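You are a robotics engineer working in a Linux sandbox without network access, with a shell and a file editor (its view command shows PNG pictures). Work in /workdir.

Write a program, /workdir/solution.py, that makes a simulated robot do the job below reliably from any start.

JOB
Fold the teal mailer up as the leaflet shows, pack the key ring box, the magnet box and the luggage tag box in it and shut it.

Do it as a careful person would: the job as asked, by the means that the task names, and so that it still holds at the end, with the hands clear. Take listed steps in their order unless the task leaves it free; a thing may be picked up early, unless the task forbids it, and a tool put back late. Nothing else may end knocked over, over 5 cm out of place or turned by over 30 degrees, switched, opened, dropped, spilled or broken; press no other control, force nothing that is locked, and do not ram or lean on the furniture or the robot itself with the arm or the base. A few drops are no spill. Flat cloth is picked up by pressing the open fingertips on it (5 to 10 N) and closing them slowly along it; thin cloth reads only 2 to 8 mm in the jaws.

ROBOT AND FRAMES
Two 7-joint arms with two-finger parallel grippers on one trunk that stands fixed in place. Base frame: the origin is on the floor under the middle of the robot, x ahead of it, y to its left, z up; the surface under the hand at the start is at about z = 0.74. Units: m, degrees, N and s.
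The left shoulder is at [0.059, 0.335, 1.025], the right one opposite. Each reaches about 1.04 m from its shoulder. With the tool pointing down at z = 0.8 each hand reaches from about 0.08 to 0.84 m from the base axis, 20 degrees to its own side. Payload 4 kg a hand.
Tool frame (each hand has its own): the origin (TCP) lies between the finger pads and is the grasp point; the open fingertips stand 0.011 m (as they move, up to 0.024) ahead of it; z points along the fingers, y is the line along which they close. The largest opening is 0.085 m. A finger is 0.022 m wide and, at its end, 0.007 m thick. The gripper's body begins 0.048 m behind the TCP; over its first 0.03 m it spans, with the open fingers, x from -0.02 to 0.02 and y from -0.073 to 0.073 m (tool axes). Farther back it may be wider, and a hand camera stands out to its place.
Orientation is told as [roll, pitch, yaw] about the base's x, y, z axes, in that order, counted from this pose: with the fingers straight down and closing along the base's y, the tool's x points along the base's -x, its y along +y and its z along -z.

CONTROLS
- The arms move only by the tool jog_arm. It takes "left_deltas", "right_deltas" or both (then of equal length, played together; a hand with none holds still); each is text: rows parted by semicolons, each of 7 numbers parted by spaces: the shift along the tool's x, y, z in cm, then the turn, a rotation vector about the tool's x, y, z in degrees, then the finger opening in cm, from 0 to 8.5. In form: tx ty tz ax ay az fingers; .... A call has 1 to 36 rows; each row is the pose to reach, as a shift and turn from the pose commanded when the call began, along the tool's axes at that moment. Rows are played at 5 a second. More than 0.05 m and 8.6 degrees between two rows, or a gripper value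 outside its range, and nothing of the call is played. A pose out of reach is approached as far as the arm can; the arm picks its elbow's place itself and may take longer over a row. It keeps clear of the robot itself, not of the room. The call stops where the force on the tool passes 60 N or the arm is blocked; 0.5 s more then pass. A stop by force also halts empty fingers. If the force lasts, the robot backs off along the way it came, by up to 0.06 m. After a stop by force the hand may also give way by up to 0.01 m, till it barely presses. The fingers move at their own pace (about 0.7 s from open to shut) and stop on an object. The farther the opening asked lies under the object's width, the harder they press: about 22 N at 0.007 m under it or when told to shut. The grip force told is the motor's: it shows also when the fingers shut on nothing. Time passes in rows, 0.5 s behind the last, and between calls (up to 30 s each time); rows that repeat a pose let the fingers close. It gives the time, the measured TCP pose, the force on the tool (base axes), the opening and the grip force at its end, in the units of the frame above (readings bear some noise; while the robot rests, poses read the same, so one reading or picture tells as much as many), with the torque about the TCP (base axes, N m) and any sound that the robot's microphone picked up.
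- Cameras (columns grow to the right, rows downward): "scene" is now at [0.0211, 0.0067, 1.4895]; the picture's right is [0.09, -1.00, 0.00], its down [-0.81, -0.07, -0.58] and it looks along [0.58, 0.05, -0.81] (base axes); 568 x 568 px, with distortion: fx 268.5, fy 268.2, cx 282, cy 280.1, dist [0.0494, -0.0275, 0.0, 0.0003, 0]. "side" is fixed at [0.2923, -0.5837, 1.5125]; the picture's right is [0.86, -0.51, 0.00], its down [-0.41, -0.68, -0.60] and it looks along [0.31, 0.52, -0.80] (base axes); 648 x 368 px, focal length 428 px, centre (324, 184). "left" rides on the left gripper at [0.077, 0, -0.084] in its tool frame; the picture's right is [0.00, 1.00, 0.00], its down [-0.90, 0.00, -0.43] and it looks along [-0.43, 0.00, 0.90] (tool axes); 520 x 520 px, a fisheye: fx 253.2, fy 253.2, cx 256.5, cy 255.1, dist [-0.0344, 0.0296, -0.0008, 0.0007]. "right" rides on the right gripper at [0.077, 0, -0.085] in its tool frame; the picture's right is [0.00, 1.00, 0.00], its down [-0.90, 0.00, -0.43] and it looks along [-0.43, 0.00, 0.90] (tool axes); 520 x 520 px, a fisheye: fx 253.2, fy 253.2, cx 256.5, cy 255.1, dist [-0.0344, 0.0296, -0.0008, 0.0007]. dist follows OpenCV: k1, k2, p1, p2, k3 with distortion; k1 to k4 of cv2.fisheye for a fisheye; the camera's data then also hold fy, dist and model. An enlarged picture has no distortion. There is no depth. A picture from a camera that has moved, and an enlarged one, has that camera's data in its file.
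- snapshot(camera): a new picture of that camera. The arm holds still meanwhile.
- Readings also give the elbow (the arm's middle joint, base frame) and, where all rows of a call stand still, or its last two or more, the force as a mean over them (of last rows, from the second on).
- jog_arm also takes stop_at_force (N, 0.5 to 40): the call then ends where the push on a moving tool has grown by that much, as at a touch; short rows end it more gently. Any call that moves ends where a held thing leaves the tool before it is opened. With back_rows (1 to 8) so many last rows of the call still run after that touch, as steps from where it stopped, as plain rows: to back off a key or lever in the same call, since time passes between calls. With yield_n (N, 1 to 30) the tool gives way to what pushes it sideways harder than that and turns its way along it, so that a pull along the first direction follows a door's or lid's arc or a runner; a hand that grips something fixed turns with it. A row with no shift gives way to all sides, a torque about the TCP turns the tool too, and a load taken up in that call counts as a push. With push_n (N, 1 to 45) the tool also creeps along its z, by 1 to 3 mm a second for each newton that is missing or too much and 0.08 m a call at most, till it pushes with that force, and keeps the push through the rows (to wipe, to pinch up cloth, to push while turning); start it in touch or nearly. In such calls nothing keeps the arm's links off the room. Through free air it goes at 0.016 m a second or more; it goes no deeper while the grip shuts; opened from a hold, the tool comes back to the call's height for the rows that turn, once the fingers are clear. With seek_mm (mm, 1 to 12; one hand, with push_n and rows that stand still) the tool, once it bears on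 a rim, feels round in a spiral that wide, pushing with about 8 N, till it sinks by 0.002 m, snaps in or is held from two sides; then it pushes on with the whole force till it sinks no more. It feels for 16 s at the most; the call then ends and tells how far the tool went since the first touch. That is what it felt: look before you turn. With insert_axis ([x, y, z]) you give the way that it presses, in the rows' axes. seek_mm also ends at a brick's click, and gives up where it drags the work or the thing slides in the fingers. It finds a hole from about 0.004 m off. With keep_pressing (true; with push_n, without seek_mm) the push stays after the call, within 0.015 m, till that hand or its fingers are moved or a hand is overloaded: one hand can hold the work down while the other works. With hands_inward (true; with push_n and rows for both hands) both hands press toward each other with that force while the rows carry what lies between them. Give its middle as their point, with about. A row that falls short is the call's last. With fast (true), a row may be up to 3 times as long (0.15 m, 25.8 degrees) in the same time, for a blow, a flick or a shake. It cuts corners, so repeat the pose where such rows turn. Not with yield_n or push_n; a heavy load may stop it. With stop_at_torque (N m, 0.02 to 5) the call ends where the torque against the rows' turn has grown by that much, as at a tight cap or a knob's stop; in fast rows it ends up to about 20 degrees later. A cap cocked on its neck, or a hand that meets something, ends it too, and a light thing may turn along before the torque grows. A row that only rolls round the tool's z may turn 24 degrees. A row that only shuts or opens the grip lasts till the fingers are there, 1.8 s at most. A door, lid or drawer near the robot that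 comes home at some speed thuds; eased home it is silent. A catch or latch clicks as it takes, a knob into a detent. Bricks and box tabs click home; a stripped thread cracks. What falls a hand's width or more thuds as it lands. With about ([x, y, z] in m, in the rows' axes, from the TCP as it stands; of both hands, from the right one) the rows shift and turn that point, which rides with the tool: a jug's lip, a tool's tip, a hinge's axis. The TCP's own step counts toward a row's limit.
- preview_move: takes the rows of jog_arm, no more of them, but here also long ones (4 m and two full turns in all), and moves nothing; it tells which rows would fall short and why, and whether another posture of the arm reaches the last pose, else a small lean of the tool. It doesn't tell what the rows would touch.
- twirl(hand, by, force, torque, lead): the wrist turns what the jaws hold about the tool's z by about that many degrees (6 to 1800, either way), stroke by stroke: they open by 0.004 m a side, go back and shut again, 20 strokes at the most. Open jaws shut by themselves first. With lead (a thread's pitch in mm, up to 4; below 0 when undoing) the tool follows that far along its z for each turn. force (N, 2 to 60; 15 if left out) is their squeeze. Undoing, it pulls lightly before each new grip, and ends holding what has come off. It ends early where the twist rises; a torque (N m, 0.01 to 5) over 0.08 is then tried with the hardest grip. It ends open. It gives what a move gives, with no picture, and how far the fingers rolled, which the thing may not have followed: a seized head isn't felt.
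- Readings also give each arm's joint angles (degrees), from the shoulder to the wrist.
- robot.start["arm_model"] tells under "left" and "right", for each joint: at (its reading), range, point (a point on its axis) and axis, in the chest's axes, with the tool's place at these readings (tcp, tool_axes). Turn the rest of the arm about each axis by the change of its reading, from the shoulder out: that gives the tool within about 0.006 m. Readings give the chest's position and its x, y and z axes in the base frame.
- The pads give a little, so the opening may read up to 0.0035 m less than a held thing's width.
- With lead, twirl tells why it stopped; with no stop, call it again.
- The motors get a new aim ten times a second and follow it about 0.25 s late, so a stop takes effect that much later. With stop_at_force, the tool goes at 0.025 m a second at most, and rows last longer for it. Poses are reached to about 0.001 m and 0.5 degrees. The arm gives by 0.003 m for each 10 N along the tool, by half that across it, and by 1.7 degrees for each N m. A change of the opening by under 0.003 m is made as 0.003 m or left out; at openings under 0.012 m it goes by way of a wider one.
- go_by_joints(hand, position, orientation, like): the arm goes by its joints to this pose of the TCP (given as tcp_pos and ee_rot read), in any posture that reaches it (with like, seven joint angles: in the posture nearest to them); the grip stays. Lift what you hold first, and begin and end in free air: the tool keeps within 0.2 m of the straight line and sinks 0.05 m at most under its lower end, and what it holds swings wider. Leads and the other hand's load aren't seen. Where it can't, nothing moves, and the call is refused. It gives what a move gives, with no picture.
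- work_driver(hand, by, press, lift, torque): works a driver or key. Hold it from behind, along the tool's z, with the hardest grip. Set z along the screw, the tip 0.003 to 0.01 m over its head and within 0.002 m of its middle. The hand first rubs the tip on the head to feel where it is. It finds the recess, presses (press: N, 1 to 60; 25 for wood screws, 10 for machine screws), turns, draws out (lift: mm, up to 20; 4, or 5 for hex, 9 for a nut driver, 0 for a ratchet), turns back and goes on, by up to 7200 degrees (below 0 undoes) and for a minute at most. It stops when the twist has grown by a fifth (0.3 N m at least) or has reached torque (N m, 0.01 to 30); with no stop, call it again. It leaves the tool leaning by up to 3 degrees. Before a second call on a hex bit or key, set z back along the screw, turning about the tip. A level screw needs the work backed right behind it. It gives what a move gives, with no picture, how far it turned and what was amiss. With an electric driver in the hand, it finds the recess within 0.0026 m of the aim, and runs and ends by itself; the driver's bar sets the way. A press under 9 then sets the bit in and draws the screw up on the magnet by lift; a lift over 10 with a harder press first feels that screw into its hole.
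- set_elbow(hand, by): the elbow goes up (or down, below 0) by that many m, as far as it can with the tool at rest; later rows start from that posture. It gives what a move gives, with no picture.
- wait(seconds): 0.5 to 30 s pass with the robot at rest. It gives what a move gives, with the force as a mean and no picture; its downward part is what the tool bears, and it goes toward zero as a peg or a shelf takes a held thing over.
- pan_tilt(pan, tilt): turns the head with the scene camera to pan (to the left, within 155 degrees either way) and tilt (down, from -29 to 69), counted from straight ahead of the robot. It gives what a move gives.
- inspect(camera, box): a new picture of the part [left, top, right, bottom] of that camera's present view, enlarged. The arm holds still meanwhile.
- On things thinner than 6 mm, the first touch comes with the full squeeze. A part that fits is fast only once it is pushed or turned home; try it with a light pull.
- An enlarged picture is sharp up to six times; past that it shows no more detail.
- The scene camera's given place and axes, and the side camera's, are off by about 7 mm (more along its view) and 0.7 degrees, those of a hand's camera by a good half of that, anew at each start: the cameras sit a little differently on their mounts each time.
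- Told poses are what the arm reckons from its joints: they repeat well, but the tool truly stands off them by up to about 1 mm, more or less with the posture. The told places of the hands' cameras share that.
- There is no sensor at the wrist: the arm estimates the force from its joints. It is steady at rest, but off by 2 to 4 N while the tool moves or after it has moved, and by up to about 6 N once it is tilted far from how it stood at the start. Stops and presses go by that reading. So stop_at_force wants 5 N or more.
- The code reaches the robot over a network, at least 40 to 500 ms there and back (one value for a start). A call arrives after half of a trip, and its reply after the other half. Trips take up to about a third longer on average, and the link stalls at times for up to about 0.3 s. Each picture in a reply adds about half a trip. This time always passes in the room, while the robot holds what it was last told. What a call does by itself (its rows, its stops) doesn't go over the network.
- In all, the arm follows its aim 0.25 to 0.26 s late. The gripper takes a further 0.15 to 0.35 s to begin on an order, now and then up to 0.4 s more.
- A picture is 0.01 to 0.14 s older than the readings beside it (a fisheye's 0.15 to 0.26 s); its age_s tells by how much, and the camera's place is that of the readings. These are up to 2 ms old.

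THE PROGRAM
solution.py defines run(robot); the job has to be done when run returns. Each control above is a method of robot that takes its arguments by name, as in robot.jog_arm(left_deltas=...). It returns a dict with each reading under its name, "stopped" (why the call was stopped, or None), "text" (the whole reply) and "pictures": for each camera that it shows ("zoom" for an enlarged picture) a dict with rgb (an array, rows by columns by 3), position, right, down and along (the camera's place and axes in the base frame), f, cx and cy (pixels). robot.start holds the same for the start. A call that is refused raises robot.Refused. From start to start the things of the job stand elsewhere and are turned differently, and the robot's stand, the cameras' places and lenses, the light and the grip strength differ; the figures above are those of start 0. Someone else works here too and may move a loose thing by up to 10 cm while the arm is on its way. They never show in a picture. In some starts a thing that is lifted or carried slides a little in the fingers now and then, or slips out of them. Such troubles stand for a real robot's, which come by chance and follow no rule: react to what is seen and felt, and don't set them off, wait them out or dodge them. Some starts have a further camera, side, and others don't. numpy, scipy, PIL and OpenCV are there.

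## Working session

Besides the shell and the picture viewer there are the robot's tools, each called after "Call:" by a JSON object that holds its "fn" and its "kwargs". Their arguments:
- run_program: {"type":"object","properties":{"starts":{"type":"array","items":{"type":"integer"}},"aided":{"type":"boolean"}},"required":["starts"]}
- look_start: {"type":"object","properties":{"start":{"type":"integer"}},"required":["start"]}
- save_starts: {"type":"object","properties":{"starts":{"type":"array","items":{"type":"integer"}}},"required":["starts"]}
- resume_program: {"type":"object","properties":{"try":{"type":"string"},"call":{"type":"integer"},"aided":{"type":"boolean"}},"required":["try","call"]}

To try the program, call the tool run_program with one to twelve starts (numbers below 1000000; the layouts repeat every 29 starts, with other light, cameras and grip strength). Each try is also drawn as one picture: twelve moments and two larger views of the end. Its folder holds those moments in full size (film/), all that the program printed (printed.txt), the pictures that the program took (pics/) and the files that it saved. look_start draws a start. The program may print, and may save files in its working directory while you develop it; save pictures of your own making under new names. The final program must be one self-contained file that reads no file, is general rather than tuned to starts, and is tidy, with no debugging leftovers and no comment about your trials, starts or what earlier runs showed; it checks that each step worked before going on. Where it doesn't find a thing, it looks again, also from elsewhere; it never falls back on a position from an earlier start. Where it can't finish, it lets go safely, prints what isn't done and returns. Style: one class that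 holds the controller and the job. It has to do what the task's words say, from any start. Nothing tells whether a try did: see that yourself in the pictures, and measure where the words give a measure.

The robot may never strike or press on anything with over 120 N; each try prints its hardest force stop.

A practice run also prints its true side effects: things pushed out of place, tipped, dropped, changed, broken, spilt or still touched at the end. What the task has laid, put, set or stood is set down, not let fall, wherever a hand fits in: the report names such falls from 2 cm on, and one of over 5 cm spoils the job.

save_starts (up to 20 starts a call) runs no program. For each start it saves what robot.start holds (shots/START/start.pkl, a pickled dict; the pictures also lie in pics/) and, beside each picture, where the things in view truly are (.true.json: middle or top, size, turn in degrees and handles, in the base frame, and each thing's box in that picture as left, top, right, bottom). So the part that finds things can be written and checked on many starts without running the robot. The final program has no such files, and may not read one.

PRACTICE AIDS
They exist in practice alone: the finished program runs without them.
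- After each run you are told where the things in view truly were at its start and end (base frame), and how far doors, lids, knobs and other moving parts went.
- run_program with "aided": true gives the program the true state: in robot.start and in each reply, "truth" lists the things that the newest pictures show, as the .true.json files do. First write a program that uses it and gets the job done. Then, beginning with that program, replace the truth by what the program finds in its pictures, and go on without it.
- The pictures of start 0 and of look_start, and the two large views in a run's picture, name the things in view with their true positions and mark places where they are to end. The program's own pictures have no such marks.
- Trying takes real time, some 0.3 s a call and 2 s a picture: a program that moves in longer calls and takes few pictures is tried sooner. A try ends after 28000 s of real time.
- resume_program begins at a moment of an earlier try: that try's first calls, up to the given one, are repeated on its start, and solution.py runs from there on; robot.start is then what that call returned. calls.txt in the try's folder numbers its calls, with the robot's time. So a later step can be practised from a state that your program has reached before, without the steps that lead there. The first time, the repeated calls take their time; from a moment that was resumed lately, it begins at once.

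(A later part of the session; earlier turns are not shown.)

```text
truly, at the end (base frame, m): teal mailer middle [0.501, -0.053, 0.741], turned -92.0 degrees; key ring box middle [0.504, -0.055, 0.751], turned -92.0 degrees; teal mailer inside top [0.505, -0.054, 0.743], turned -92.0 degrees; magnet box middle [0.504, -0.053, 0.767], turned 88.0 degrees; luggage tag box middle [0.504, -0.054, 0.783], turned 88.0 degrees; teal mailer right wall top middle [0.497, -0.149, 0.804], turned to 94.1 degrees (shut 90.0, open 0.0); teal mailer right front ear middle [0.468, -0.147, 0.772], turned to 89.5 degrees (shut 90.0, open 0.0); teal mailer right outer wall middle [0.497, -0.152, 0.773], turned to 89.6 degrees (shut 90.0, open 0.0); teal mailer right lid wing middle [0.499, -0.141, 0.779], turned to 89.0 degrees (shut 90.0, open 0.0); teal mailer right inner wall middle [0.497, -0.145, 0.773], turned to 85.2 degrees (shut 90.0, open 0.0); teal mailer right back ear middle [0.525, -0.15, 0.771], turned to 89.5 degrees (shut 90.0, open 0.0); teal mailer lid middle [0.501, -0.053, 0.802], turned to 91.3 degrees (shut 90.0, open 0.0); teal mailer front wall middle [0.449, -0.051, 0.773], turned to 89.2 degrees (shut 90.0, open 0.0); teal mailer tuck flap middle [0.452, -0.051, 0.772], turned to 88.2 degrees (shut 90.0, open 0.0); teal mailer left wall top middle [0.505, 0.042, 0.804], turned to 94.0 degrees (shut 90.0, open 0.0); teal mailer left front ear middle [0.476, 0.043, 0.772], turned to 89.4 degrees (shut 90.0, open 0.0)
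truly, parts that move: teal mailer left lid wing turns from 90 (shut) to 0 (open) degrees: 0 at the start, 0 to 153.8 on the way, 89.8 at the end; teal mailer right inner wall turns from 90 (shut) to 0 (open) degrees: -0 at the start, -0 to 110.3 on the way, 85.2 at the end; teal mailer right wall top turns from 90 (shut) to 0 (open) degrees: -0 at the start, -0 to 94.9 on the way, 94.1 at the end; teal mailer right outer wall turns from 90 (shut) to 0 (open) degrees: -0 at the start, -0 to 90.4 on the way, 89.6 at the end; teal mailer right front ear turns from 90 (shut) to 0 (open) degrees: -0 at the start, -50 to 156.4 on the way, 89.5 at the end; teal mailer tuck flap turns from 90 (shut) to 0 (open) degrees: -0 at the start, -0.3 to 131.8 on the way, 88.2 at the end; teal mailer left back ear turns from 90 (shut) to 0 (open) degrees: 0 at the start, -52.9 to 151.1 on the way, 89.5 at the end; teal mailer right back ear turns from 90 (shut) to 0 (open) degrees: 0 at the start, -52.9 to 148.3 on the way, 89.5 at the end
The mailer is folded, packed and shut.

start 4066: the program ran to its end; ended at 1118 s after 517 calls; force stops 0; side effects: none; picture: runs/066_start4066/film.png
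truly, at the start (base frame, m): teal mailer middle [0.429, 0.141, 0.741], turned -45.0 degrees; key ring box middle [0.484, 0.471, 0.748], turned -88.0 degrees; teal mailer inside top [0.432, 0.144, 0.743], turned -45.0 degrees; magnet box middle [0.372, -0.152, 0.748], turned 33.0 degrees; luggage tag box middle [0.286, 0.432, 0.748], turned 11.0 degrees; teal mailer front wall middle [0.37, 0.082, 0.741], turned to 0.0 degrees (shut 90.0, open 0.0); teal mailer right front ear middle [0.454, 0.0, 0.741], turned to -0.0 degrees (shut 90.0, open 0.0); teal mailer right outer wall middle [0.521, 0.049, 0.741], turned to -0.0 degrees (shut 90.0, open 0.0); teal mailer left front ear middle [0.288, 0.166, 0.741], turned to -0.0 degrees (shut 90.0, open 0.0); teal mailer right wall top middle [0.545, 0.024, 0.741], turned to -0.0 degrees (shut 90.0, open 0.0); teal mailer back wall middle [0.488, 0.199, 0.741], turned to -0.0 degrees (shut 90.0, open 0.0); teal mailer left outer wall middle [0.337, 0.233, 0.741], turned to -0.0 degrees (shut 90.0, open 0.0); teal mailer right inner wall middle [0.569, 0.0, 0.741], turned to -0.0 degrees (shut 90.0, open 0.0); teal mailer right back ear middle [0.57, 0.115, 0.741], turned to 0.0 degrees (shut 90.0, open 0.0); teal mailer left wall top middle [0.313, 0.257, 0.741], turned to -0.0 degrees (shut 90.0, open 0.0); teal mailer left back ear middle [0.404, 0.282, 0.741], turned to 0.0 degrees (shut 90.0, open 0.0)
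truly, at the end (base frame, m): teal mailer middle [0.462, -0.051, 0.741], turned -93.0 degrees; key ring box middle [0.466, -0.051, 0.751], turned -93.0 degrees; teal mailer inside top [0.466, -0.051, 0.743], turned -93.0 degrees; magnet box middle [0.465, -0.05, 0.767], turned 87.0 degrees; luggage tag box middle [0.465, -0.052, 0.783], turned -94.0 degrees; teal mailer right wall top middle [0.457, -0.146, 0.804], turned to 94.4 degrees (shut 90.0, open 0.0); teal mailer right front ear middle [0.428, -0.145, 0.772], turned to 89.4 degrees (shut 90.0, open 0.0); teal mailer right outer wall middle [0.457, -0.15, 0.773], turned to 89.6 degrees (shut 90.0, open 0.0); teal mailer right lid wing middle [0.459, -0.138, 0.779], turned to 91.1 degrees (shut 90.0, open 0.0); teal mailer right inner wall middle [0.457, -0.143, 0.773], turned to 84.9 degrees (shut 90.0, open 0.0); teal mailer right back ear middle [0.485, -0.148, 0.771], turned to 89.5 degrees (shut 90.0, open 0.0); teal mailer lid middle [0.462, -0.051, 0.802], turned to 91.3 degrees (shut 90.0, open 0.0); teal mailer left wall top middle [0.467, 0.044, 0.804], turned to 93.5 degrees (shut 90.0, open 0.0); teal mailer front wall middle [0.41, -0.048, 0.773], turned to 89.2 degrees (shut 90.0, open 0.0); teal mailer tuck flap middle [0.413, -0.049, 0.772], turned to 88.3 degrees (shut 90.0, open 0.0); teal mailer left front ear middle [0.438, 0.045, 0.772], turned to 89.6 degrees (shut 90.0, open 0.0)
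truly, parts that move: teal mailer front wall turns from 90 (shut) to 0 (open) degrees: 0 at the start, 0 to 154 on the way, 89.2 at the end; teal mailer right front ear turns from 90 (shut) to 0 (open) degrees: -0 at the start, -49.5 to 159.8 on the way, 89.4 at the end; teal mailer right outer wall turns from 90 (shut) to 0 (open) degrees: -0 at the start, -0 to 90.3 on the way, 89.6 at the end; teal mailer left front ear turns from 90 (shut) to 0 (open) degrees: -0 at the start, -49.5 to 156.3 on the way, 89.6 at the end; teal mailer right wall top turns from 90 (shut) to 0 (open) degrees: -0 at the start, -0 to 94.8 on the way, 94.4 at the end; teal mailer back wall turns from 90 (shut) to 0 (open) degrees: -0 at the start, -0 to 156 on the way, 91.2 at the end; teal mailer left outer wall turns from 90 (shut) to 0 (open) degrees: -0 at the start, -0.8 to 90.4 on the way, 89.6 at the end; teal mailer right inner wall turns from 90 (shut) to 0 (open) degrees: -0 at the start, -0 to 109.8 on the way, 84.9 at the end
While trying to set the magnet box aside: the magnet box slipped out of the jaws.
The mailer is folded, packed and shut.

start 4067: the program ran to its end; ended at 1281 s after 640 calls; force stops 0; side effects: none; picture: runs/066_start4067/film.png
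truly, at the start (base frame, m): teal mailer middle [0.525, 0.054, 0.741], turned 119.0 degrees; key ring box middle [0.353, 0.455, 0.748], turned 94.0 degrees; teal mailer inside top [0.521, 0.052, 0.743], turned 119.0 degrees; magnet box middle [0.386, -0.23, 0.748], turned -1.0 degrees; luggage tag box middle [0.445, 0.332, 0.748], turned -98.0 degrees; teal mailer left back ear middle [0.51, -0.088, 0.741], turned to 0.0 degrees (shut 90.0, open 0.0); teal mailer left wall top middle [0.604, -0.09, 0.741], turned to -0.0 degrees (shut 90.0, open 0.0); teal mailer left outer wall middle [0.588, -0.059, 0.741], turned to -0.0 degrees (shut 90.0, open 0.0); teal mailer left inner wall middle [0.621, -0.12, 0.741], turned to -0.0 degrees (shut 90.0, open 0.0); teal mailer left lid wing middle [0.434, -0.122, 0.741], turned to 0.0 degrees (shut 90.0, open 0.0); teal mailer back wall middle [0.452, 0.014, 0.741], turned to -0.0 degrees (shut 90.0, open 0.0); teal mailer left front ear middle [0.653, -0.009, 0.741], turned to -0.0 degrees (shut 90.0, open 0.0); teal mailer lid middle [0.381, -0.025, 0.741], turned to -0.0 degrees (shut 90.0, open 0.0); teal mailer right inner wall middle [0.428, 0.228, 0.741], turned to -0.0 degrees (shut 90.0, open 0.0); leaflet middle [0.799, -0.009, 0.873], turned -87.0 degrees; teal mailer tuck flap middle [0.313, -0.063, 0.741], turned to -0.0 degrees (shut 90.0, open 0.0)
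truly, at the end (base frame, m): teal mailer middle [0.5, -0.051, 0.741], turned -91.0 degrees; key ring box middle [0.505, -0.052, 0.751], turned 89.0 degrees; teal mailer inside top [0.504, -0.051, 0.743], turned -91.0 degrees; magnet box middle [0.506, -0.052, 0.767], turned 90.0 degrees; luggage tag box middle [0.506, -0.051, 0.783], turned 90.0 degrees; teal mailer right wall top middle [0.498, -0.146, 0.804], turned to 94.2 degrees (shut 90.0, open 0.0); teal mailer right front ear middle [0.469, -0.146, 0.772], turned to 89.4 degrees (shut 90.0, open 0.0); teal mailer right outer wall middle [0.498, -0.15, 0.773], turned to 89.6 degrees (shut 90.0, open 0.0); teal mailer right lid wing middle [0.5, -0.138, 0.779], turned to 89.0 degrees (shut 90.0, open 0.0); teal mailer right inner wall middle [0.498, -0.142, 0.773], turned to 85.1 degrees (shut 90.0, open 0.0); teal mailer lid middle [0.5, -0.051, 0.802], turned to 91.2 degrees (shut 90.0, open 0.0); teal mailer left wall top middle [0.501, 0.044, 0.804], turned to 93.8 degrees (shut 90.0, open 0.0); teal mailer front wall middle [0.448, -0.05, 0.773], turned to 89.2 degrees (shut 90.0, open 0.0); teal mailer tuck flap middle [0.451, -0.05, 0.772], turned to 88.3 degrees (shut 90.0, open 0.0); teal mailer left front ear middle [0.472, 0.044, 0.772], turned to 89.4 degrees (shut 90.0, open 0.0); teal mailer left outer wall middle [0.501, 0.047, 0.773], turned to 89.6 degrees (shut 90.0, open 0.0)
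truly, parts that move: teal mailer left back ear turns from 90 (shut) to 0 (open) degrees: 0 at the start, -40.8 to 149.8 on the way, 89.5 at the end; teal mailer left wall top turns from 90 (shut) to 0 (open) degrees: -0 at the start, -0.6 to 99.3 on the way, 93.8 at the end; teal mailer left outer wall turns from 90 (shut) to 0 (open) degrees: -0 at the start, -1.2 to 90.4 on the way, 89.6 at the end; teal mailer left inner wall turns from 90 (shut) to 0 (open) degrees: -0 at the start, -0.2 to 109.3 on the way, 85.5 at the end; teal mailer left lid wing turns from 90 (shut) to 0 (open) degrees: 0 at the start, 0 to 153 on the way, 89.3 at the end; teal mailer back wall turns from 90 (shut) to 0 (open) degrees: -0 at the start, -0 to 151.4 on the way, 91.2 at the end; teal mailer left front ear turns from 90 (shut) to 0 (open) degrees: -0 at the start, -45.1 to 153.2 on the way, 89.4 at the end; teal mailer lid turns from 90 (shut) to 0 (open) degrees: -0 at the start, -38.5 to 91.5 on the way, 91.2 at the end
While trying to pack the key ring box: the key ring box slipped out of the jaws.
While trying to pack the key ring box: the key ring box caught on something.
While trying to pack the magnet box: the magnet box slipped out of the jaws.
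The mailer is folded, packed and shut.

start 4068: the program ran to its end; ended at 1055 s after 480 calls; force stops 0; side effects: none; picture: runs/066_start4068/film.png
truly, at the start (base frame, m): teal mailer middle [0.459, 0.048, 0.741], turned -89.0 degrees; key ring box middle [0.623, 0.255, 0.748], turned -148.0 degrees; teal mailer inside top [0.463, 0.048, 0.743], turned -89.0 degrees; magnet box middle [0.521, -0.246, 0.748], turned -138.0 degrees; luggage tag box middle [0.626, 0.408, 0.748], turned 128.0 degrees; teal mailer left inner wall middle [0.455, 0.247, 0.741], turned to -0.0 degrees (shut 90.0, open 0.0); teal mailer left wall top middle [0.456, 0.213, 0.741], turned to -0.0 degrees (shut 90.0, open 0.0); teal mailer right outer wall middle [0.461, -0.082, 0.741], turned to -0.0 degrees (shut 90.0, open 0.0); teal mailer left outer wall middle [0.457, 0.178, 0.741], turned to -0.0 degrees (shut 90.0, open 0.0); teal mailer right wall top middle [0.462, -0.117, 0.741], turned to -0.0 degrees (shut 90.0, open 0.0); teal mailer right front ear middle [0.38, -0.071, 0.741], turned to -0.0 degrees (shut 90.0, open 0.0); teal mailer right inner wall middle [0.463, -0.151, 0.741], turned to -0.0 degrees (shut 90.0, open 0.0); teal mailer right back ear middle [0.543, -0.068, 0.741], turned to 0.0 degrees (shut 90.0, open 0.0); teal mailer left back ear middle [0.538, 0.167, 0.741], turned to 0.0 degrees (shut 90.0, open 0.0); teal mailer left front ear middle [0.375, 0.164, 0.741], turned to -0.0 degrees (shut 90.0, open 0.0); teal mailer front wall middle [0.376, 0.046, 0.741], turned to 0.0 degrees (shut 90.0, open 0.0)
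truly, at the end (base frame, m): teal mailer middle [0.503, -0.05, 0.741], turned -90.0 degrees; key ring box middle [0.508, -0.048, 0.751], turned 90.0 degrees; teal mailer inside top [0.507, -0.05, 0.743], turned -90.0 degrees; magnet box middle [0.511, -0.048, 0.767], turned -90.0 degrees; luggage tag box middle [0.508, -0.048, 0.783], turned 90.0 degrees; teal mailer right wall top middle [0.503, -0.145, 0.804], turned to 94.2 degrees (shut 90.0, open 0.0); teal mailer right front ear middle [0.474, -0.145, 0.772], turned to 89.4 degrees (shut 90.0, open 0.0); teal mailer right outer wall middle [0.503, -0.148, 0.773], turned to 89.6 degrees (shut 90.0, open 0.0); teal mailer right lid wing middle [0.504, -0.137, 0.779], turned to 89.0 degrees (shut 90.0, open 0.0); teal mailer right inner wall middle [0.503, -0.141, 0.773], turned to 85.2 degrees (shut 90.0, open 0.0); teal mailer right back ear middle [0.531, -0.145, 0.771], turned to 89.5 degrees (shut 90.0, open 0.0); teal mailer lid middle [0.503, -0.05, 0.802], turned to 91.3 degrees (shut 90.0, open 0.0); teal mailer left wall top middle [0.502, 0.046, 0.804], turned to 93.4 degrees (shut 90.0, open 0.0); teal mailer front wall middle [0.451, -0.05, 0.773], turned to 89.2 degrees (shut 90.0, open 0.0); teal mailer tuck flap middle [0.454, -0.05, 0.772], turned to 88.3 degrees (shut 90.0, open 0.0); teal mailer left front ear middle [0.473, 0.045, 0.772], turned to 89.4 degrees (shut 90.0, open 0.0)
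truly, parts that move: teal mailer left inner wall turns from 90 (shut) to 0 (open) degrees: -0 at the start, -0.2 to 110 on the way, 85.9 at the end; teal mailer left wall top turns from 90 (shut) to 0 (open) degrees: -0 at the start, -0.6 to 98.7 on the way, 93.4 at the end; teal mailer right outer wall turns from 90 (shut) to 0 (open) degrees: -0 at the start, -0 to 90.4 on the way, 89.6 at the end; teal mailer left outer wall turns from 90 (shut) to 0 (open) degrees: -0 at the start, -0.9 to 90.4 on the way, 89.6 at the end; teal mailer right wall top turns from 90 (shut) to 0 (open) degrees: -0 at the start, -0 to 94.9 on the way, 94.2 at the end; teal mailer right front ear turns from 90 (shut) to 0 (open) degrees: -0 at the start, -40.8 to 154.3 on the way, 89.4 at the end; teal mailer right inner wall turns from 90 (shut) to 0 (open) degrees: -0 at the start, -0 to 109.7 on the way, 85.2 at the end; teal mailer right back ear turns from 90 (shut) to 0 (open) degrees: 0 at the start, -37.2 to 150.5 on the way, 89.5 at the end
The mailer is folded, packed and shut.

start 4069: the program ran to its end; ended at 1093 s after 521 calls; force stops 0; side effects: none; picture: runs/066_start4069/film.png
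truly, at the start (base frame, m): teal mailer middle [0.54, 0.046, 0.741], turned 1.0 degrees; key ring box middle [0.409, 0.373, 0.748], turned -13.0 degrees; teal mailer inside top [0.54, 0.05, 0.743], turned 1.0 degrees; magnet box middle [0.349, -0.164, 0.748], turned -35.0 degrees; luggage tag box middle [0.546, 0.456, 0.748], turned -87.0 degrees; teal mailer left front ear middle [0.423, -0.037, 0.741], turned to -0.0 degrees (shut 90.0, open 0.0); teal mailer left wall top middle [0.375, 0.044, 0.741], turned to -0.0 degrees (shut 90.0, open 0.0); teal mailer left inner wall middle [0.341, 0.044, 0.741], turned to -0.0 degrees (shut 90.0, open 0.0); teal mailer left outer wall middle [0.41, 0.045, 0.741], turned to -0.0 degrees (shut 90.0, open 0.0); teal mailer tuck flap middle [0.537, 0.288, 0.741], turned to -0.0 degrees (shut 90.0, open 0.0); teal mailer front wall middle [0.541, -0.037, 0.741], turned to 0.0 degrees (shut 90.0, open 0.0); teal mailer left back ear middle [0.422, 0.126, 0.741], turned to 0.0 degrees (shut 90.0, open 0.0); teal mailer lid middle [0.538, 0.21, 0.741], turned to -0.0 degrees (shut 90.0, open 0.0); teal mailer left lid wing middle [0.428, 0.209, 0.741], turned to 0.0 degrees (shut 90.0, open 0.0); teal mailer right lid wing middle [0.648, 0.211, 0.741], turned to 0.0 degrees (shut 90.0, open 0.0); teal mailer back wall middle [0.539, 0.129, 0.741], turned to -0.0 degrees (shut 90.0, open 0.0)
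truly, at the end (base frame, m): teal mailer middle [0.496, -0.051, 0.741], turned -90.0 degrees; key ring box middle [0.5, -0.051, 0.751], turned -90.0 degrees; teal mailer inside top [0.5, -0.051, 0.743], turned -90.0 degrees; magnet box middle [0.501, -0.051, 0.767], turned 89.0 degrees; luggage tag box middle [0.501, -0.05, 0.783], turned -90.0 degrees; teal mailer right wall top middle [0.495, -0.147, 0.804], turned to 93.2 degrees (shut 90.0, open 0.0); teal mailer right front ear middle [0.466, -0.146, 0.772], turned to 89.4 degrees (shut 90.0, open 0.0); teal mailer right outer wall middle [0.495, -0.15, 0.773], turned to 89.6 degrees (shut 90.0, open 0.0); teal mailer right lid wing middle [0.497, -0.138, 0.779], turned to 90.3 degrees (shut 90.0, open 0.0); teal mailer right inner wall middle [0.495, -0.143, 0.773], turned to 86.2 degrees (shut 90.0, open 0.0); teal mailer right back ear middle [0.523, -0.147, 0.771], turned to 89.5 degrees (shut 90.0, open 0.0); teal mailer lid middle [0.496, -0.051, 0.802], turned to 91.3 degrees (shut 90.0, open 0.0); teal mailer left wall top middle [0.496, 0.044, 0.804], turned to 93.9 degrees (shut 90.0, open 0.0); teal mailer front wall middle [0.444, -0.051, 0.773], turned to 89.2 degrees (shut 90.0, open 0.0); teal mailer tuck flap middle [0.447, -0.051, 0.772], turned to 88.3 degrees (shut 90.0, open 0.0); teal mailer left front ear middle [0.467, 0.044, 0.772], turned to 89.4 degrees (shut 90.0, open 0.0)
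truly, parts that move: teal mailer left front ear turns from 90 (shut) to 0 (open) degrees: -0 at the start, -45.2 to 153 on the way, 89.4 at the end; teal mailer left wall top turns from 90 (shut) to 0 (open) degrees: -0 at the start, -0.6 to 98.6 on the way, 93.9 at the end; teal mailer left inner wall turns from 90 (shut) to 0 (open) degrees: -0 at the start, -0.1 to 109.7 on the way, 85.5 at the end; teal mailer left outer wall turns from 90 (shut) to 0 (open) degrees: -0 at the start, -0.6 to 90.4 on the way, 89.6 at the end; teal mailer tuck flap turns from 90 (shut) to 0 (open) degrees: -0 at the start, -0 to 132.2 on the way, 88.3 at the end; teal mailer front wall turns from 90 (shut) to 0 (open) degrees: 0 at the start, 0 to 152.8 on the way, 89.2 at the end; teal mailer left back ear turns from 90 (shut) to 0 (open) degrees: 0 at the start, -41.5 to 148.1 on the way, 89.5 at the end; teal mailer lid turns from 90 (shut) to 0 (open) degrees: -0 at the start, -37.2 to 91.5 on the way, 91.3 at the end
The mailer is folded, packed and shut.

start 4070: the program ran to its end; ended at 1090 s after 511 calls; force stops 0; side effects: none; picture: runs/066_start4070/film.png
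truly, at the start (base frame, m): teal mailer middle [0.297, -0.045, 0.741], turned -99.0 degrees; key ring box middle [0.565, 0.152, 0.748], turned -99.0 degrees; teal mailer inside top [0.301, -0.046, 0.743], turned -99.0 degrees; magnet box middle [0.537, -0.365, 0.748], turned -167.0 degrees; luggage tag box middle [0.436, 0.388, 0.748], turned 78.0 degrees; teal mailer right lid wing middle [0.443, -0.178, 0.741], turned to 0.0 degrees (shut 90.0, open 0.0); teal mailer tuck flap middle [0.537, -0.081, 0.741], turned to -0.0 degrees (shut 90.0, open 0.0); teal mailer lid middle [0.46, -0.07, 0.741], turned to -0.0 degrees (shut 90.0, open 0.0); teal mailer left lid wing middle [0.476, 0.039, 0.741], turned to 0.0 degrees (shut 90.0, open 0.0); teal mailer right back ear middle [0.36, -0.174, 0.741], turned to 0.0 degrees (shut 90.0, open 0.0); teal mailer left back ear middle [0.395, 0.059, 0.741], turned to 0.0 degrees (shut 90.0, open 0.0); teal mailer left inner wall middle [0.327, 0.151, 0.741], turned to -0.0 degrees (shut 90.0, open 0.0); teal mailer left wall top middle [0.322, 0.118, 0.741], turned to -0.0 degrees (shut 90.0, open 0.0); teal mailer back wall middle [0.379, -0.058, 0.741], turned to -0.0 degrees (shut 90.0, open 0.0); teal mailer left outer wall middle [0.316, 0.083, 0.741], turned to -0.0 degrees (shut 90.0, open 0.0); leaflet middle [0.748, -0.003, 0.873], turned -93.0 degrees
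truly, at the end (base frame, m): teal mailer middle [0.471, -0.05, 0.741], turned -89.0 degrees; key ring box middle [0.473, -0.049, 0.751], turned 92.0 degrees; teal mailer inside top [0.475, -0.05, 0.743], turned -89.0 degrees; magnet box middle [0.474, -0.052, 0.767], turned -88.0 degrees; luggage tag box middle [0.474, -0.05, 0.783], turned -89.0 degrees; teal mailer right wall top middle [0.473, -0.145, 0.804], turned to 93.6 degrees (shut 90.0, open 0.0); teal mailer right front ear middle [0.444, -0.146, 0.772], turned to 89.4 degrees (shut 90.0, open 0.0); teal mailer right outer wall middle [0.473, -0.149, 0.773], turned to 89.6 degrees (shut 90.0, open 0.0); teal mailer right lid wing middle [0.475, -0.138, 0.779], turned to 89.2 degrees (shut 90.0, open 0.0); teal mailer right inner wall middle [0.473, -0.142, 0.773], turned to 85.7 degrees (shut 90.0, open 0.0); teal mailer right back ear middle [0.502, -0.145, 0.771], turned to 89.5 degrees (shut 90.0, open 0.0); teal mailer lid middle [0.471, -0.05, 0.802], turned to 91.3 degrees (shut 90.0, open 0.0); teal mailer left wall top middle [0.468, 0.045, 0.804], turned to 94.0 degrees (shut 90.0, open 0.0); teal mailer front wall middle [0.419, -0.052, 0.773], turned to 89.2 degrees (shut 90.0, open 0.0); teal mailer tuck flap middle [0.422, -0.052, 0.772], turned to 88.3 degrees (shut 90.0, open 0.0); teal mailer left front ear middle [0.439, 0.044, 0.772], turned to 89.5 degrees (shut 90.0, open 0.0)
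truly, parts that move: teal mailer right lid wing turns from 90 (shut) to 0 (open) degrees: 0 at the start, 0 to 152.4 on the way, 89.2 at the end; teal mailer tuck flap turns from 90 (shut) to 0 (open) degrees: -0 at the start, -1.3 to 131.7 on the way, 88.3 at the end; teal mailer lid turns from 90 (shut) to 0 (open) degrees: -0 at the start, -38.1 to 91.5 on the way, 91.3 at the end; teal mailer left lid wing turns from 90 (shut) to 0 (open) degrees: 0 at the start, 0 to 152.3 on the way, 89 at the end; teal mailer right back ear turns from 90 (shut) to 0 (open) degrees: 0 at the start, -51.4 to 147.9 on the way, 89.5 at the end; teal mailer left back ear turns from 90 (shut) to 0 (open) degrees: 0 at the start, -51.4 to 148.2 on the way, 89.5 at the end; teal mailer left inner wall turns from 90 (shut) to 0 (open) degrees: -0 at the start, -0.2 to 109.3 on the way, 85.3 at the end; teal mailer left wall top turns from 90 (shut) to 0 (open) degrees: -0 at the start, -0.6 to 98.8 on the way, 94 at the end
The mailer is folded, packed and shut.

start 4085: the program ran to its end; ended at 1140 s after 525 calls; force stops 0; side effects: none; picture: runs/066_start4085/film.png
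truly, at the start (base frame, m): teal mailer middle [0.337, 0.0, 0.741], turned -97.0 degrees; key ring box middle [0.573, 0.168, 0.748], turned -6.0 degrees; teal mailer inside top [0.341, -0.001, 0.743], turned -97.0 degrees; magnet box middle [0.389, -0.388, 0.748], turned 44.0 degrees; luggage tag box middle [0.48, 0.339, 0.748], turned 74.0 degrees; teal mailer right lid wing middle [0.487, -0.129, 0.741], turned to 0.0 degrees (shut 90.0, open 0.0); teal mailer right back ear middle [0.404, -0.127, 0.741], turned to 0.0 degrees (shut 90.0, open 0.0); teal mailer right inner wall middle [0.313, -0.198, 0.741], turned to -0.0 degrees (shut 90.0, open 0.0); teal mailer right wall top middle [0.317, -0.164, 0.741], turned to -0.0 degrees (shut 90.0, open 0.0); teal mailer right outer wall middle [0.321, -0.129, 0.741], turned to -0.0 degrees (shut 90.0, open 0.0); teal mailer lid middle [0.5, -0.02, 0.741], turned to -0.0 degrees (shut 90.0, open 0.0); teal mailer tuck flap middle [0.577, -0.029, 0.741], turned to -0.0 degrees (shut 90.0, open 0.0); leaflet middle [0.782, -0.15, 0.873], turned -104.0 degrees; teal mailer back wall middle [0.419, -0.01, 0.741], turned to -0.0 degrees (shut 90.0, open 0.0); teal mailer left back ear middle [0.431, 0.107, 0.741], turned to 0.0 degrees (shut 90.0, open 0.0); teal mailer left inner wall middle [0.36, 0.197, 0.741], turned to -0.0 degrees (shut 90.0, open 0.0)
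truly, at the end (base frame, m): teal mailer middle [0.477, -0.052, 0.741], turned -89.0 degrees; key ring box middle [0.481, -0.049, 0.751], turned -88.0 degrees; teal mailer inside top [0.481, -0.052, 0.743], turned -89.0 degrees; luggage tag box middle [0.481, -0.048, 0.783], turned -89.0 degrees; teal mailer right wall top middle [0.479, -0.147, 0.804], turned to 93.3 degrees (shut 90.0, open 0.0); teal mailer right front ear middle [0.45, -0.147, 0.772], turned to 89.4 degrees (shut 90.0, open 0.0); teal mailer right outer wall middle [0.479, -0.15, 0.773], turned to 89.6 degrees (shut 90.0, open 0.0); teal mailer right lid wing middle [0.48, -0.139, 0.779], turned to 90.1 degrees (shut 90.0, open 0.0); teal mailer right inner wall middle [0.479, -0.143, 0.773], turned to 86.1 degrees (shut 90.0, open 0.0); teal mailer right back ear middle [0.507, -0.146, 0.771], turned to 89.5 degrees (shut 90.0, open 0.0); teal mailer lid middle [0.478, -0.052, 0.802], turned to 91.5 degrees (shut 90.0, open 0.0); teal mailer left wall top middle [0.476, 0.043, 0.804], turned to 93.8 degrees (shut 90.0, open 0.0); teal mailer front wall middle [0.425, -0.053, 0.773], turned to 89.3 degrees (shut 90.0, open 0.0); teal mailer tuck flap middle [0.428, -0.053, 0.772], turned to 88.1 degrees (shut 90.0, open 0.0); teal mailer left front ear middle [0.446, 0.043, 0.772], turned to 89.5 degrees (shut 90.0, open 0.0); teal mailer left outer wall middle [0.476, 0.047, 0.773], turned to 89.6 degrees (shut 90.0, open 0.0)
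truly, parts that move: teal mailer right lid wing turns from 90 (shut) to 0 (open) degrees: 0 at the start, 0 to 153.4 on the way, 90.1 at the end; teal mailer right back ear turns from 90 (shut) to 0 (open) degrees: 0 at the start, -45.6 to 151.1 on the way, 89.5 at the end; teal mailer right inner wall turns from 90 (shut) to 0 (open) degrees: -0 at the start, -0 to 110 on the way, 86.1 at the end; teal mailer right wall top turns from 90 (shut) to 0 (open) degrees: -0 at the start, -0 to 94.3 on the way, 93.3 at the end; teal mailer right outer wall turns from 90 (shut) to 0 (open) degrees: -0 at the start, -0 to 90.4 on the way, 89.6 at the end; teal mailer lid turns from 90 (shut) to 0 (open) degrees: -0 at the start, -37.8 to 91.5 on the way, 91.5 at the end; teal mailer tuck flap turns from 90 (shut) to 0 (open) degrees: -0 at the start, -0.1 to 132 on the way, 88.1 at the end; teal mailer back wall turns from 90 (shut) to 0 (open) degrees: -0 at the start, -0 to 152.7 on the way, 91.2 at the end
While trying to pack the key ring box: the key ring box is no longer where it was.
The mailer is folded, packed and shut.
```

```bash
cd /workdir && cp solution.py final_v2.py && python3 - <<'E'
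import glob,cv2,numpy as np
ims=[]
for d in sorted(glob.glob('runs/066_*')):
    f=sorted(glob.glob(d+'/pics/*_zoom.png'))[-1]
    im=cv2.resize(cv2.imread(f),(300,300)); cv2.putText(im,d[9:],(5,20),0,0.6,(0,0,255),2); ims.append(im)
d='runs/066_start4085'
z=sorted(glob.glob(d+'/pics/*.png'))
print([f.split('/')[-1] for f in z[-42:]])
hand=[f for f in z if 'left' in f or 'right' in f][-8:]
zz=[f for f in z if 'zoom' in f][-6:-2]
for f in hand+zz:
    im=cv2.resize(cv2.imread(f),(300,300)); cv2.putText(im,'4085 '+f.split('/')[-1],(5,20),0,0.6,(0,0,255),2); ims.append(im)
cv2.imwrite('m.png',np.vstack([np.hstack(ims[i:i+6]) for i in range(0,24,6)]))
E
```

```text
['387_zoom.png', '390_zoom.png', '395_zoom.png', '396_zoom.png', '419_zoom.png', '420_scene.png', '424_left.png', '428_zoom.png', '429_scene.png', '433_left.png', '440_zoom.png', '441_left.png', '449_left.png', '454_zoom.png', '455_scene.png', '458_right.png', '464_zoom.png', '465_right.png', '472_right.png', '476_zoom.png', '477_scene.png', '481_left.png', '489_zoom.png', '490_left.png', '498_left.png', '502_zoom.png', '503_zoom.png', '517_zoom.png', '518_zoom.png', '519_zoom.png', '538_zoom.png', '539_zoom.png', '542_zoom.png', '546_zoom.png', '547_zoom.png', '556_zoom.png', '557_zoom.png', '558_zoom.png', '575_zoom.png', '576_scene.png', '577_zoom.png', '578_right.png']
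```

View /workdir/m.png

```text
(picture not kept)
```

```bash
cd /workdir && cmp solution.py runs/066_start4060/solution.py && echo "solution.py is the tested file"; grep -nE "open\(|pickle|truth|imwrite|TODO|debug" solution.py; grep -n "print(" solution.py; python3 - <<'E'
import glob,cv2,numpy as np
z=sorted(glob.glob('runs/066_start4064/pics/*_zoom.png'))[-12:]
ims=[]
for f in z:
    im=cv2.resize(cv2.imread(f),(300,300)); cv2.putText(im,f.split('/')[-1],(5,20),0,0.6,(0,0,255),2); ims.append(im)
cv2.imwrite('m.png',np.vstack([np.hstack(ims[i:i+6]) for i in range(0,12,6)]))
E
```

```text
solution.py is the tested file
1488:                print(f'While trying to {what}: {trouble}.')
1523:                print('Not done: ' + ', '.join(what for what, *_ in steps[index:]) + '.')
1525:        print('The mailer is folded, packed and shut.')
```

View /workdir/m.png

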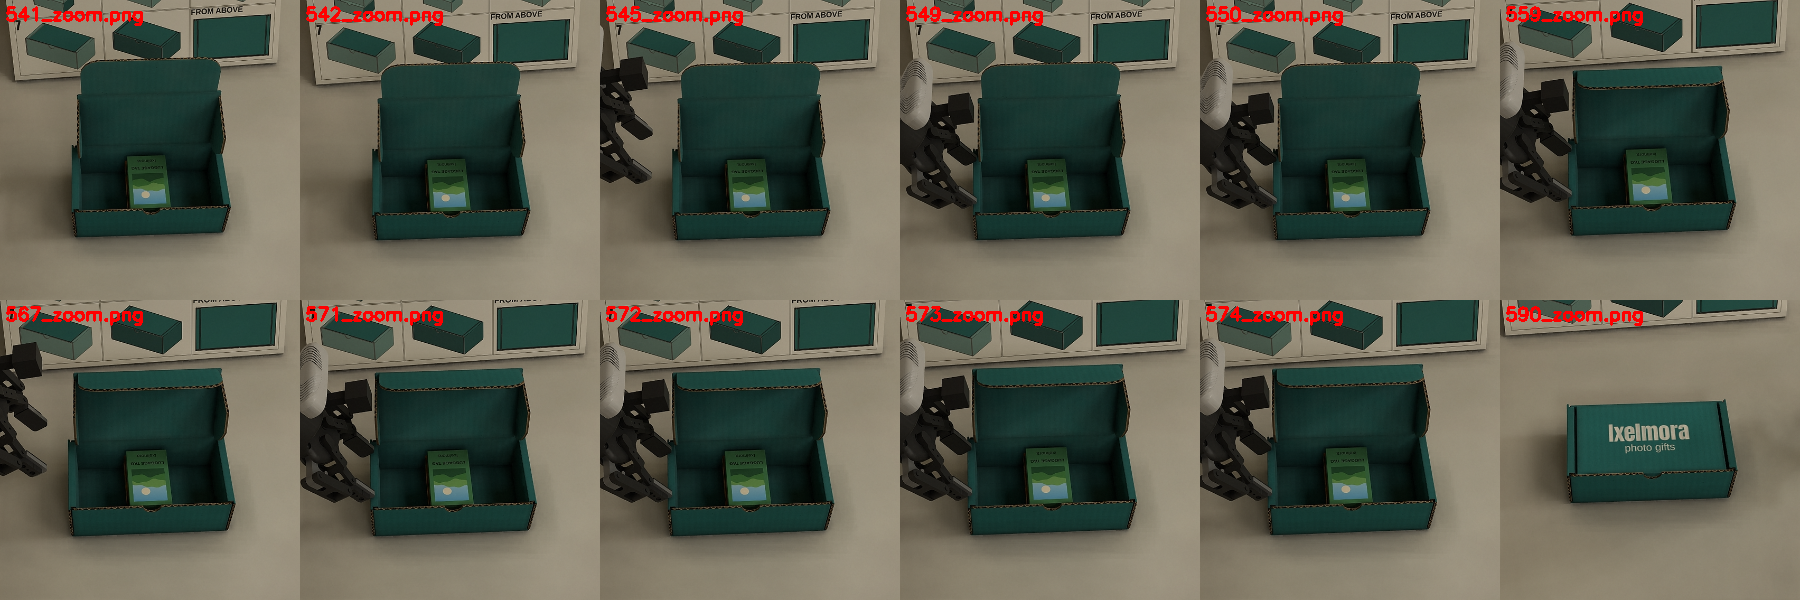

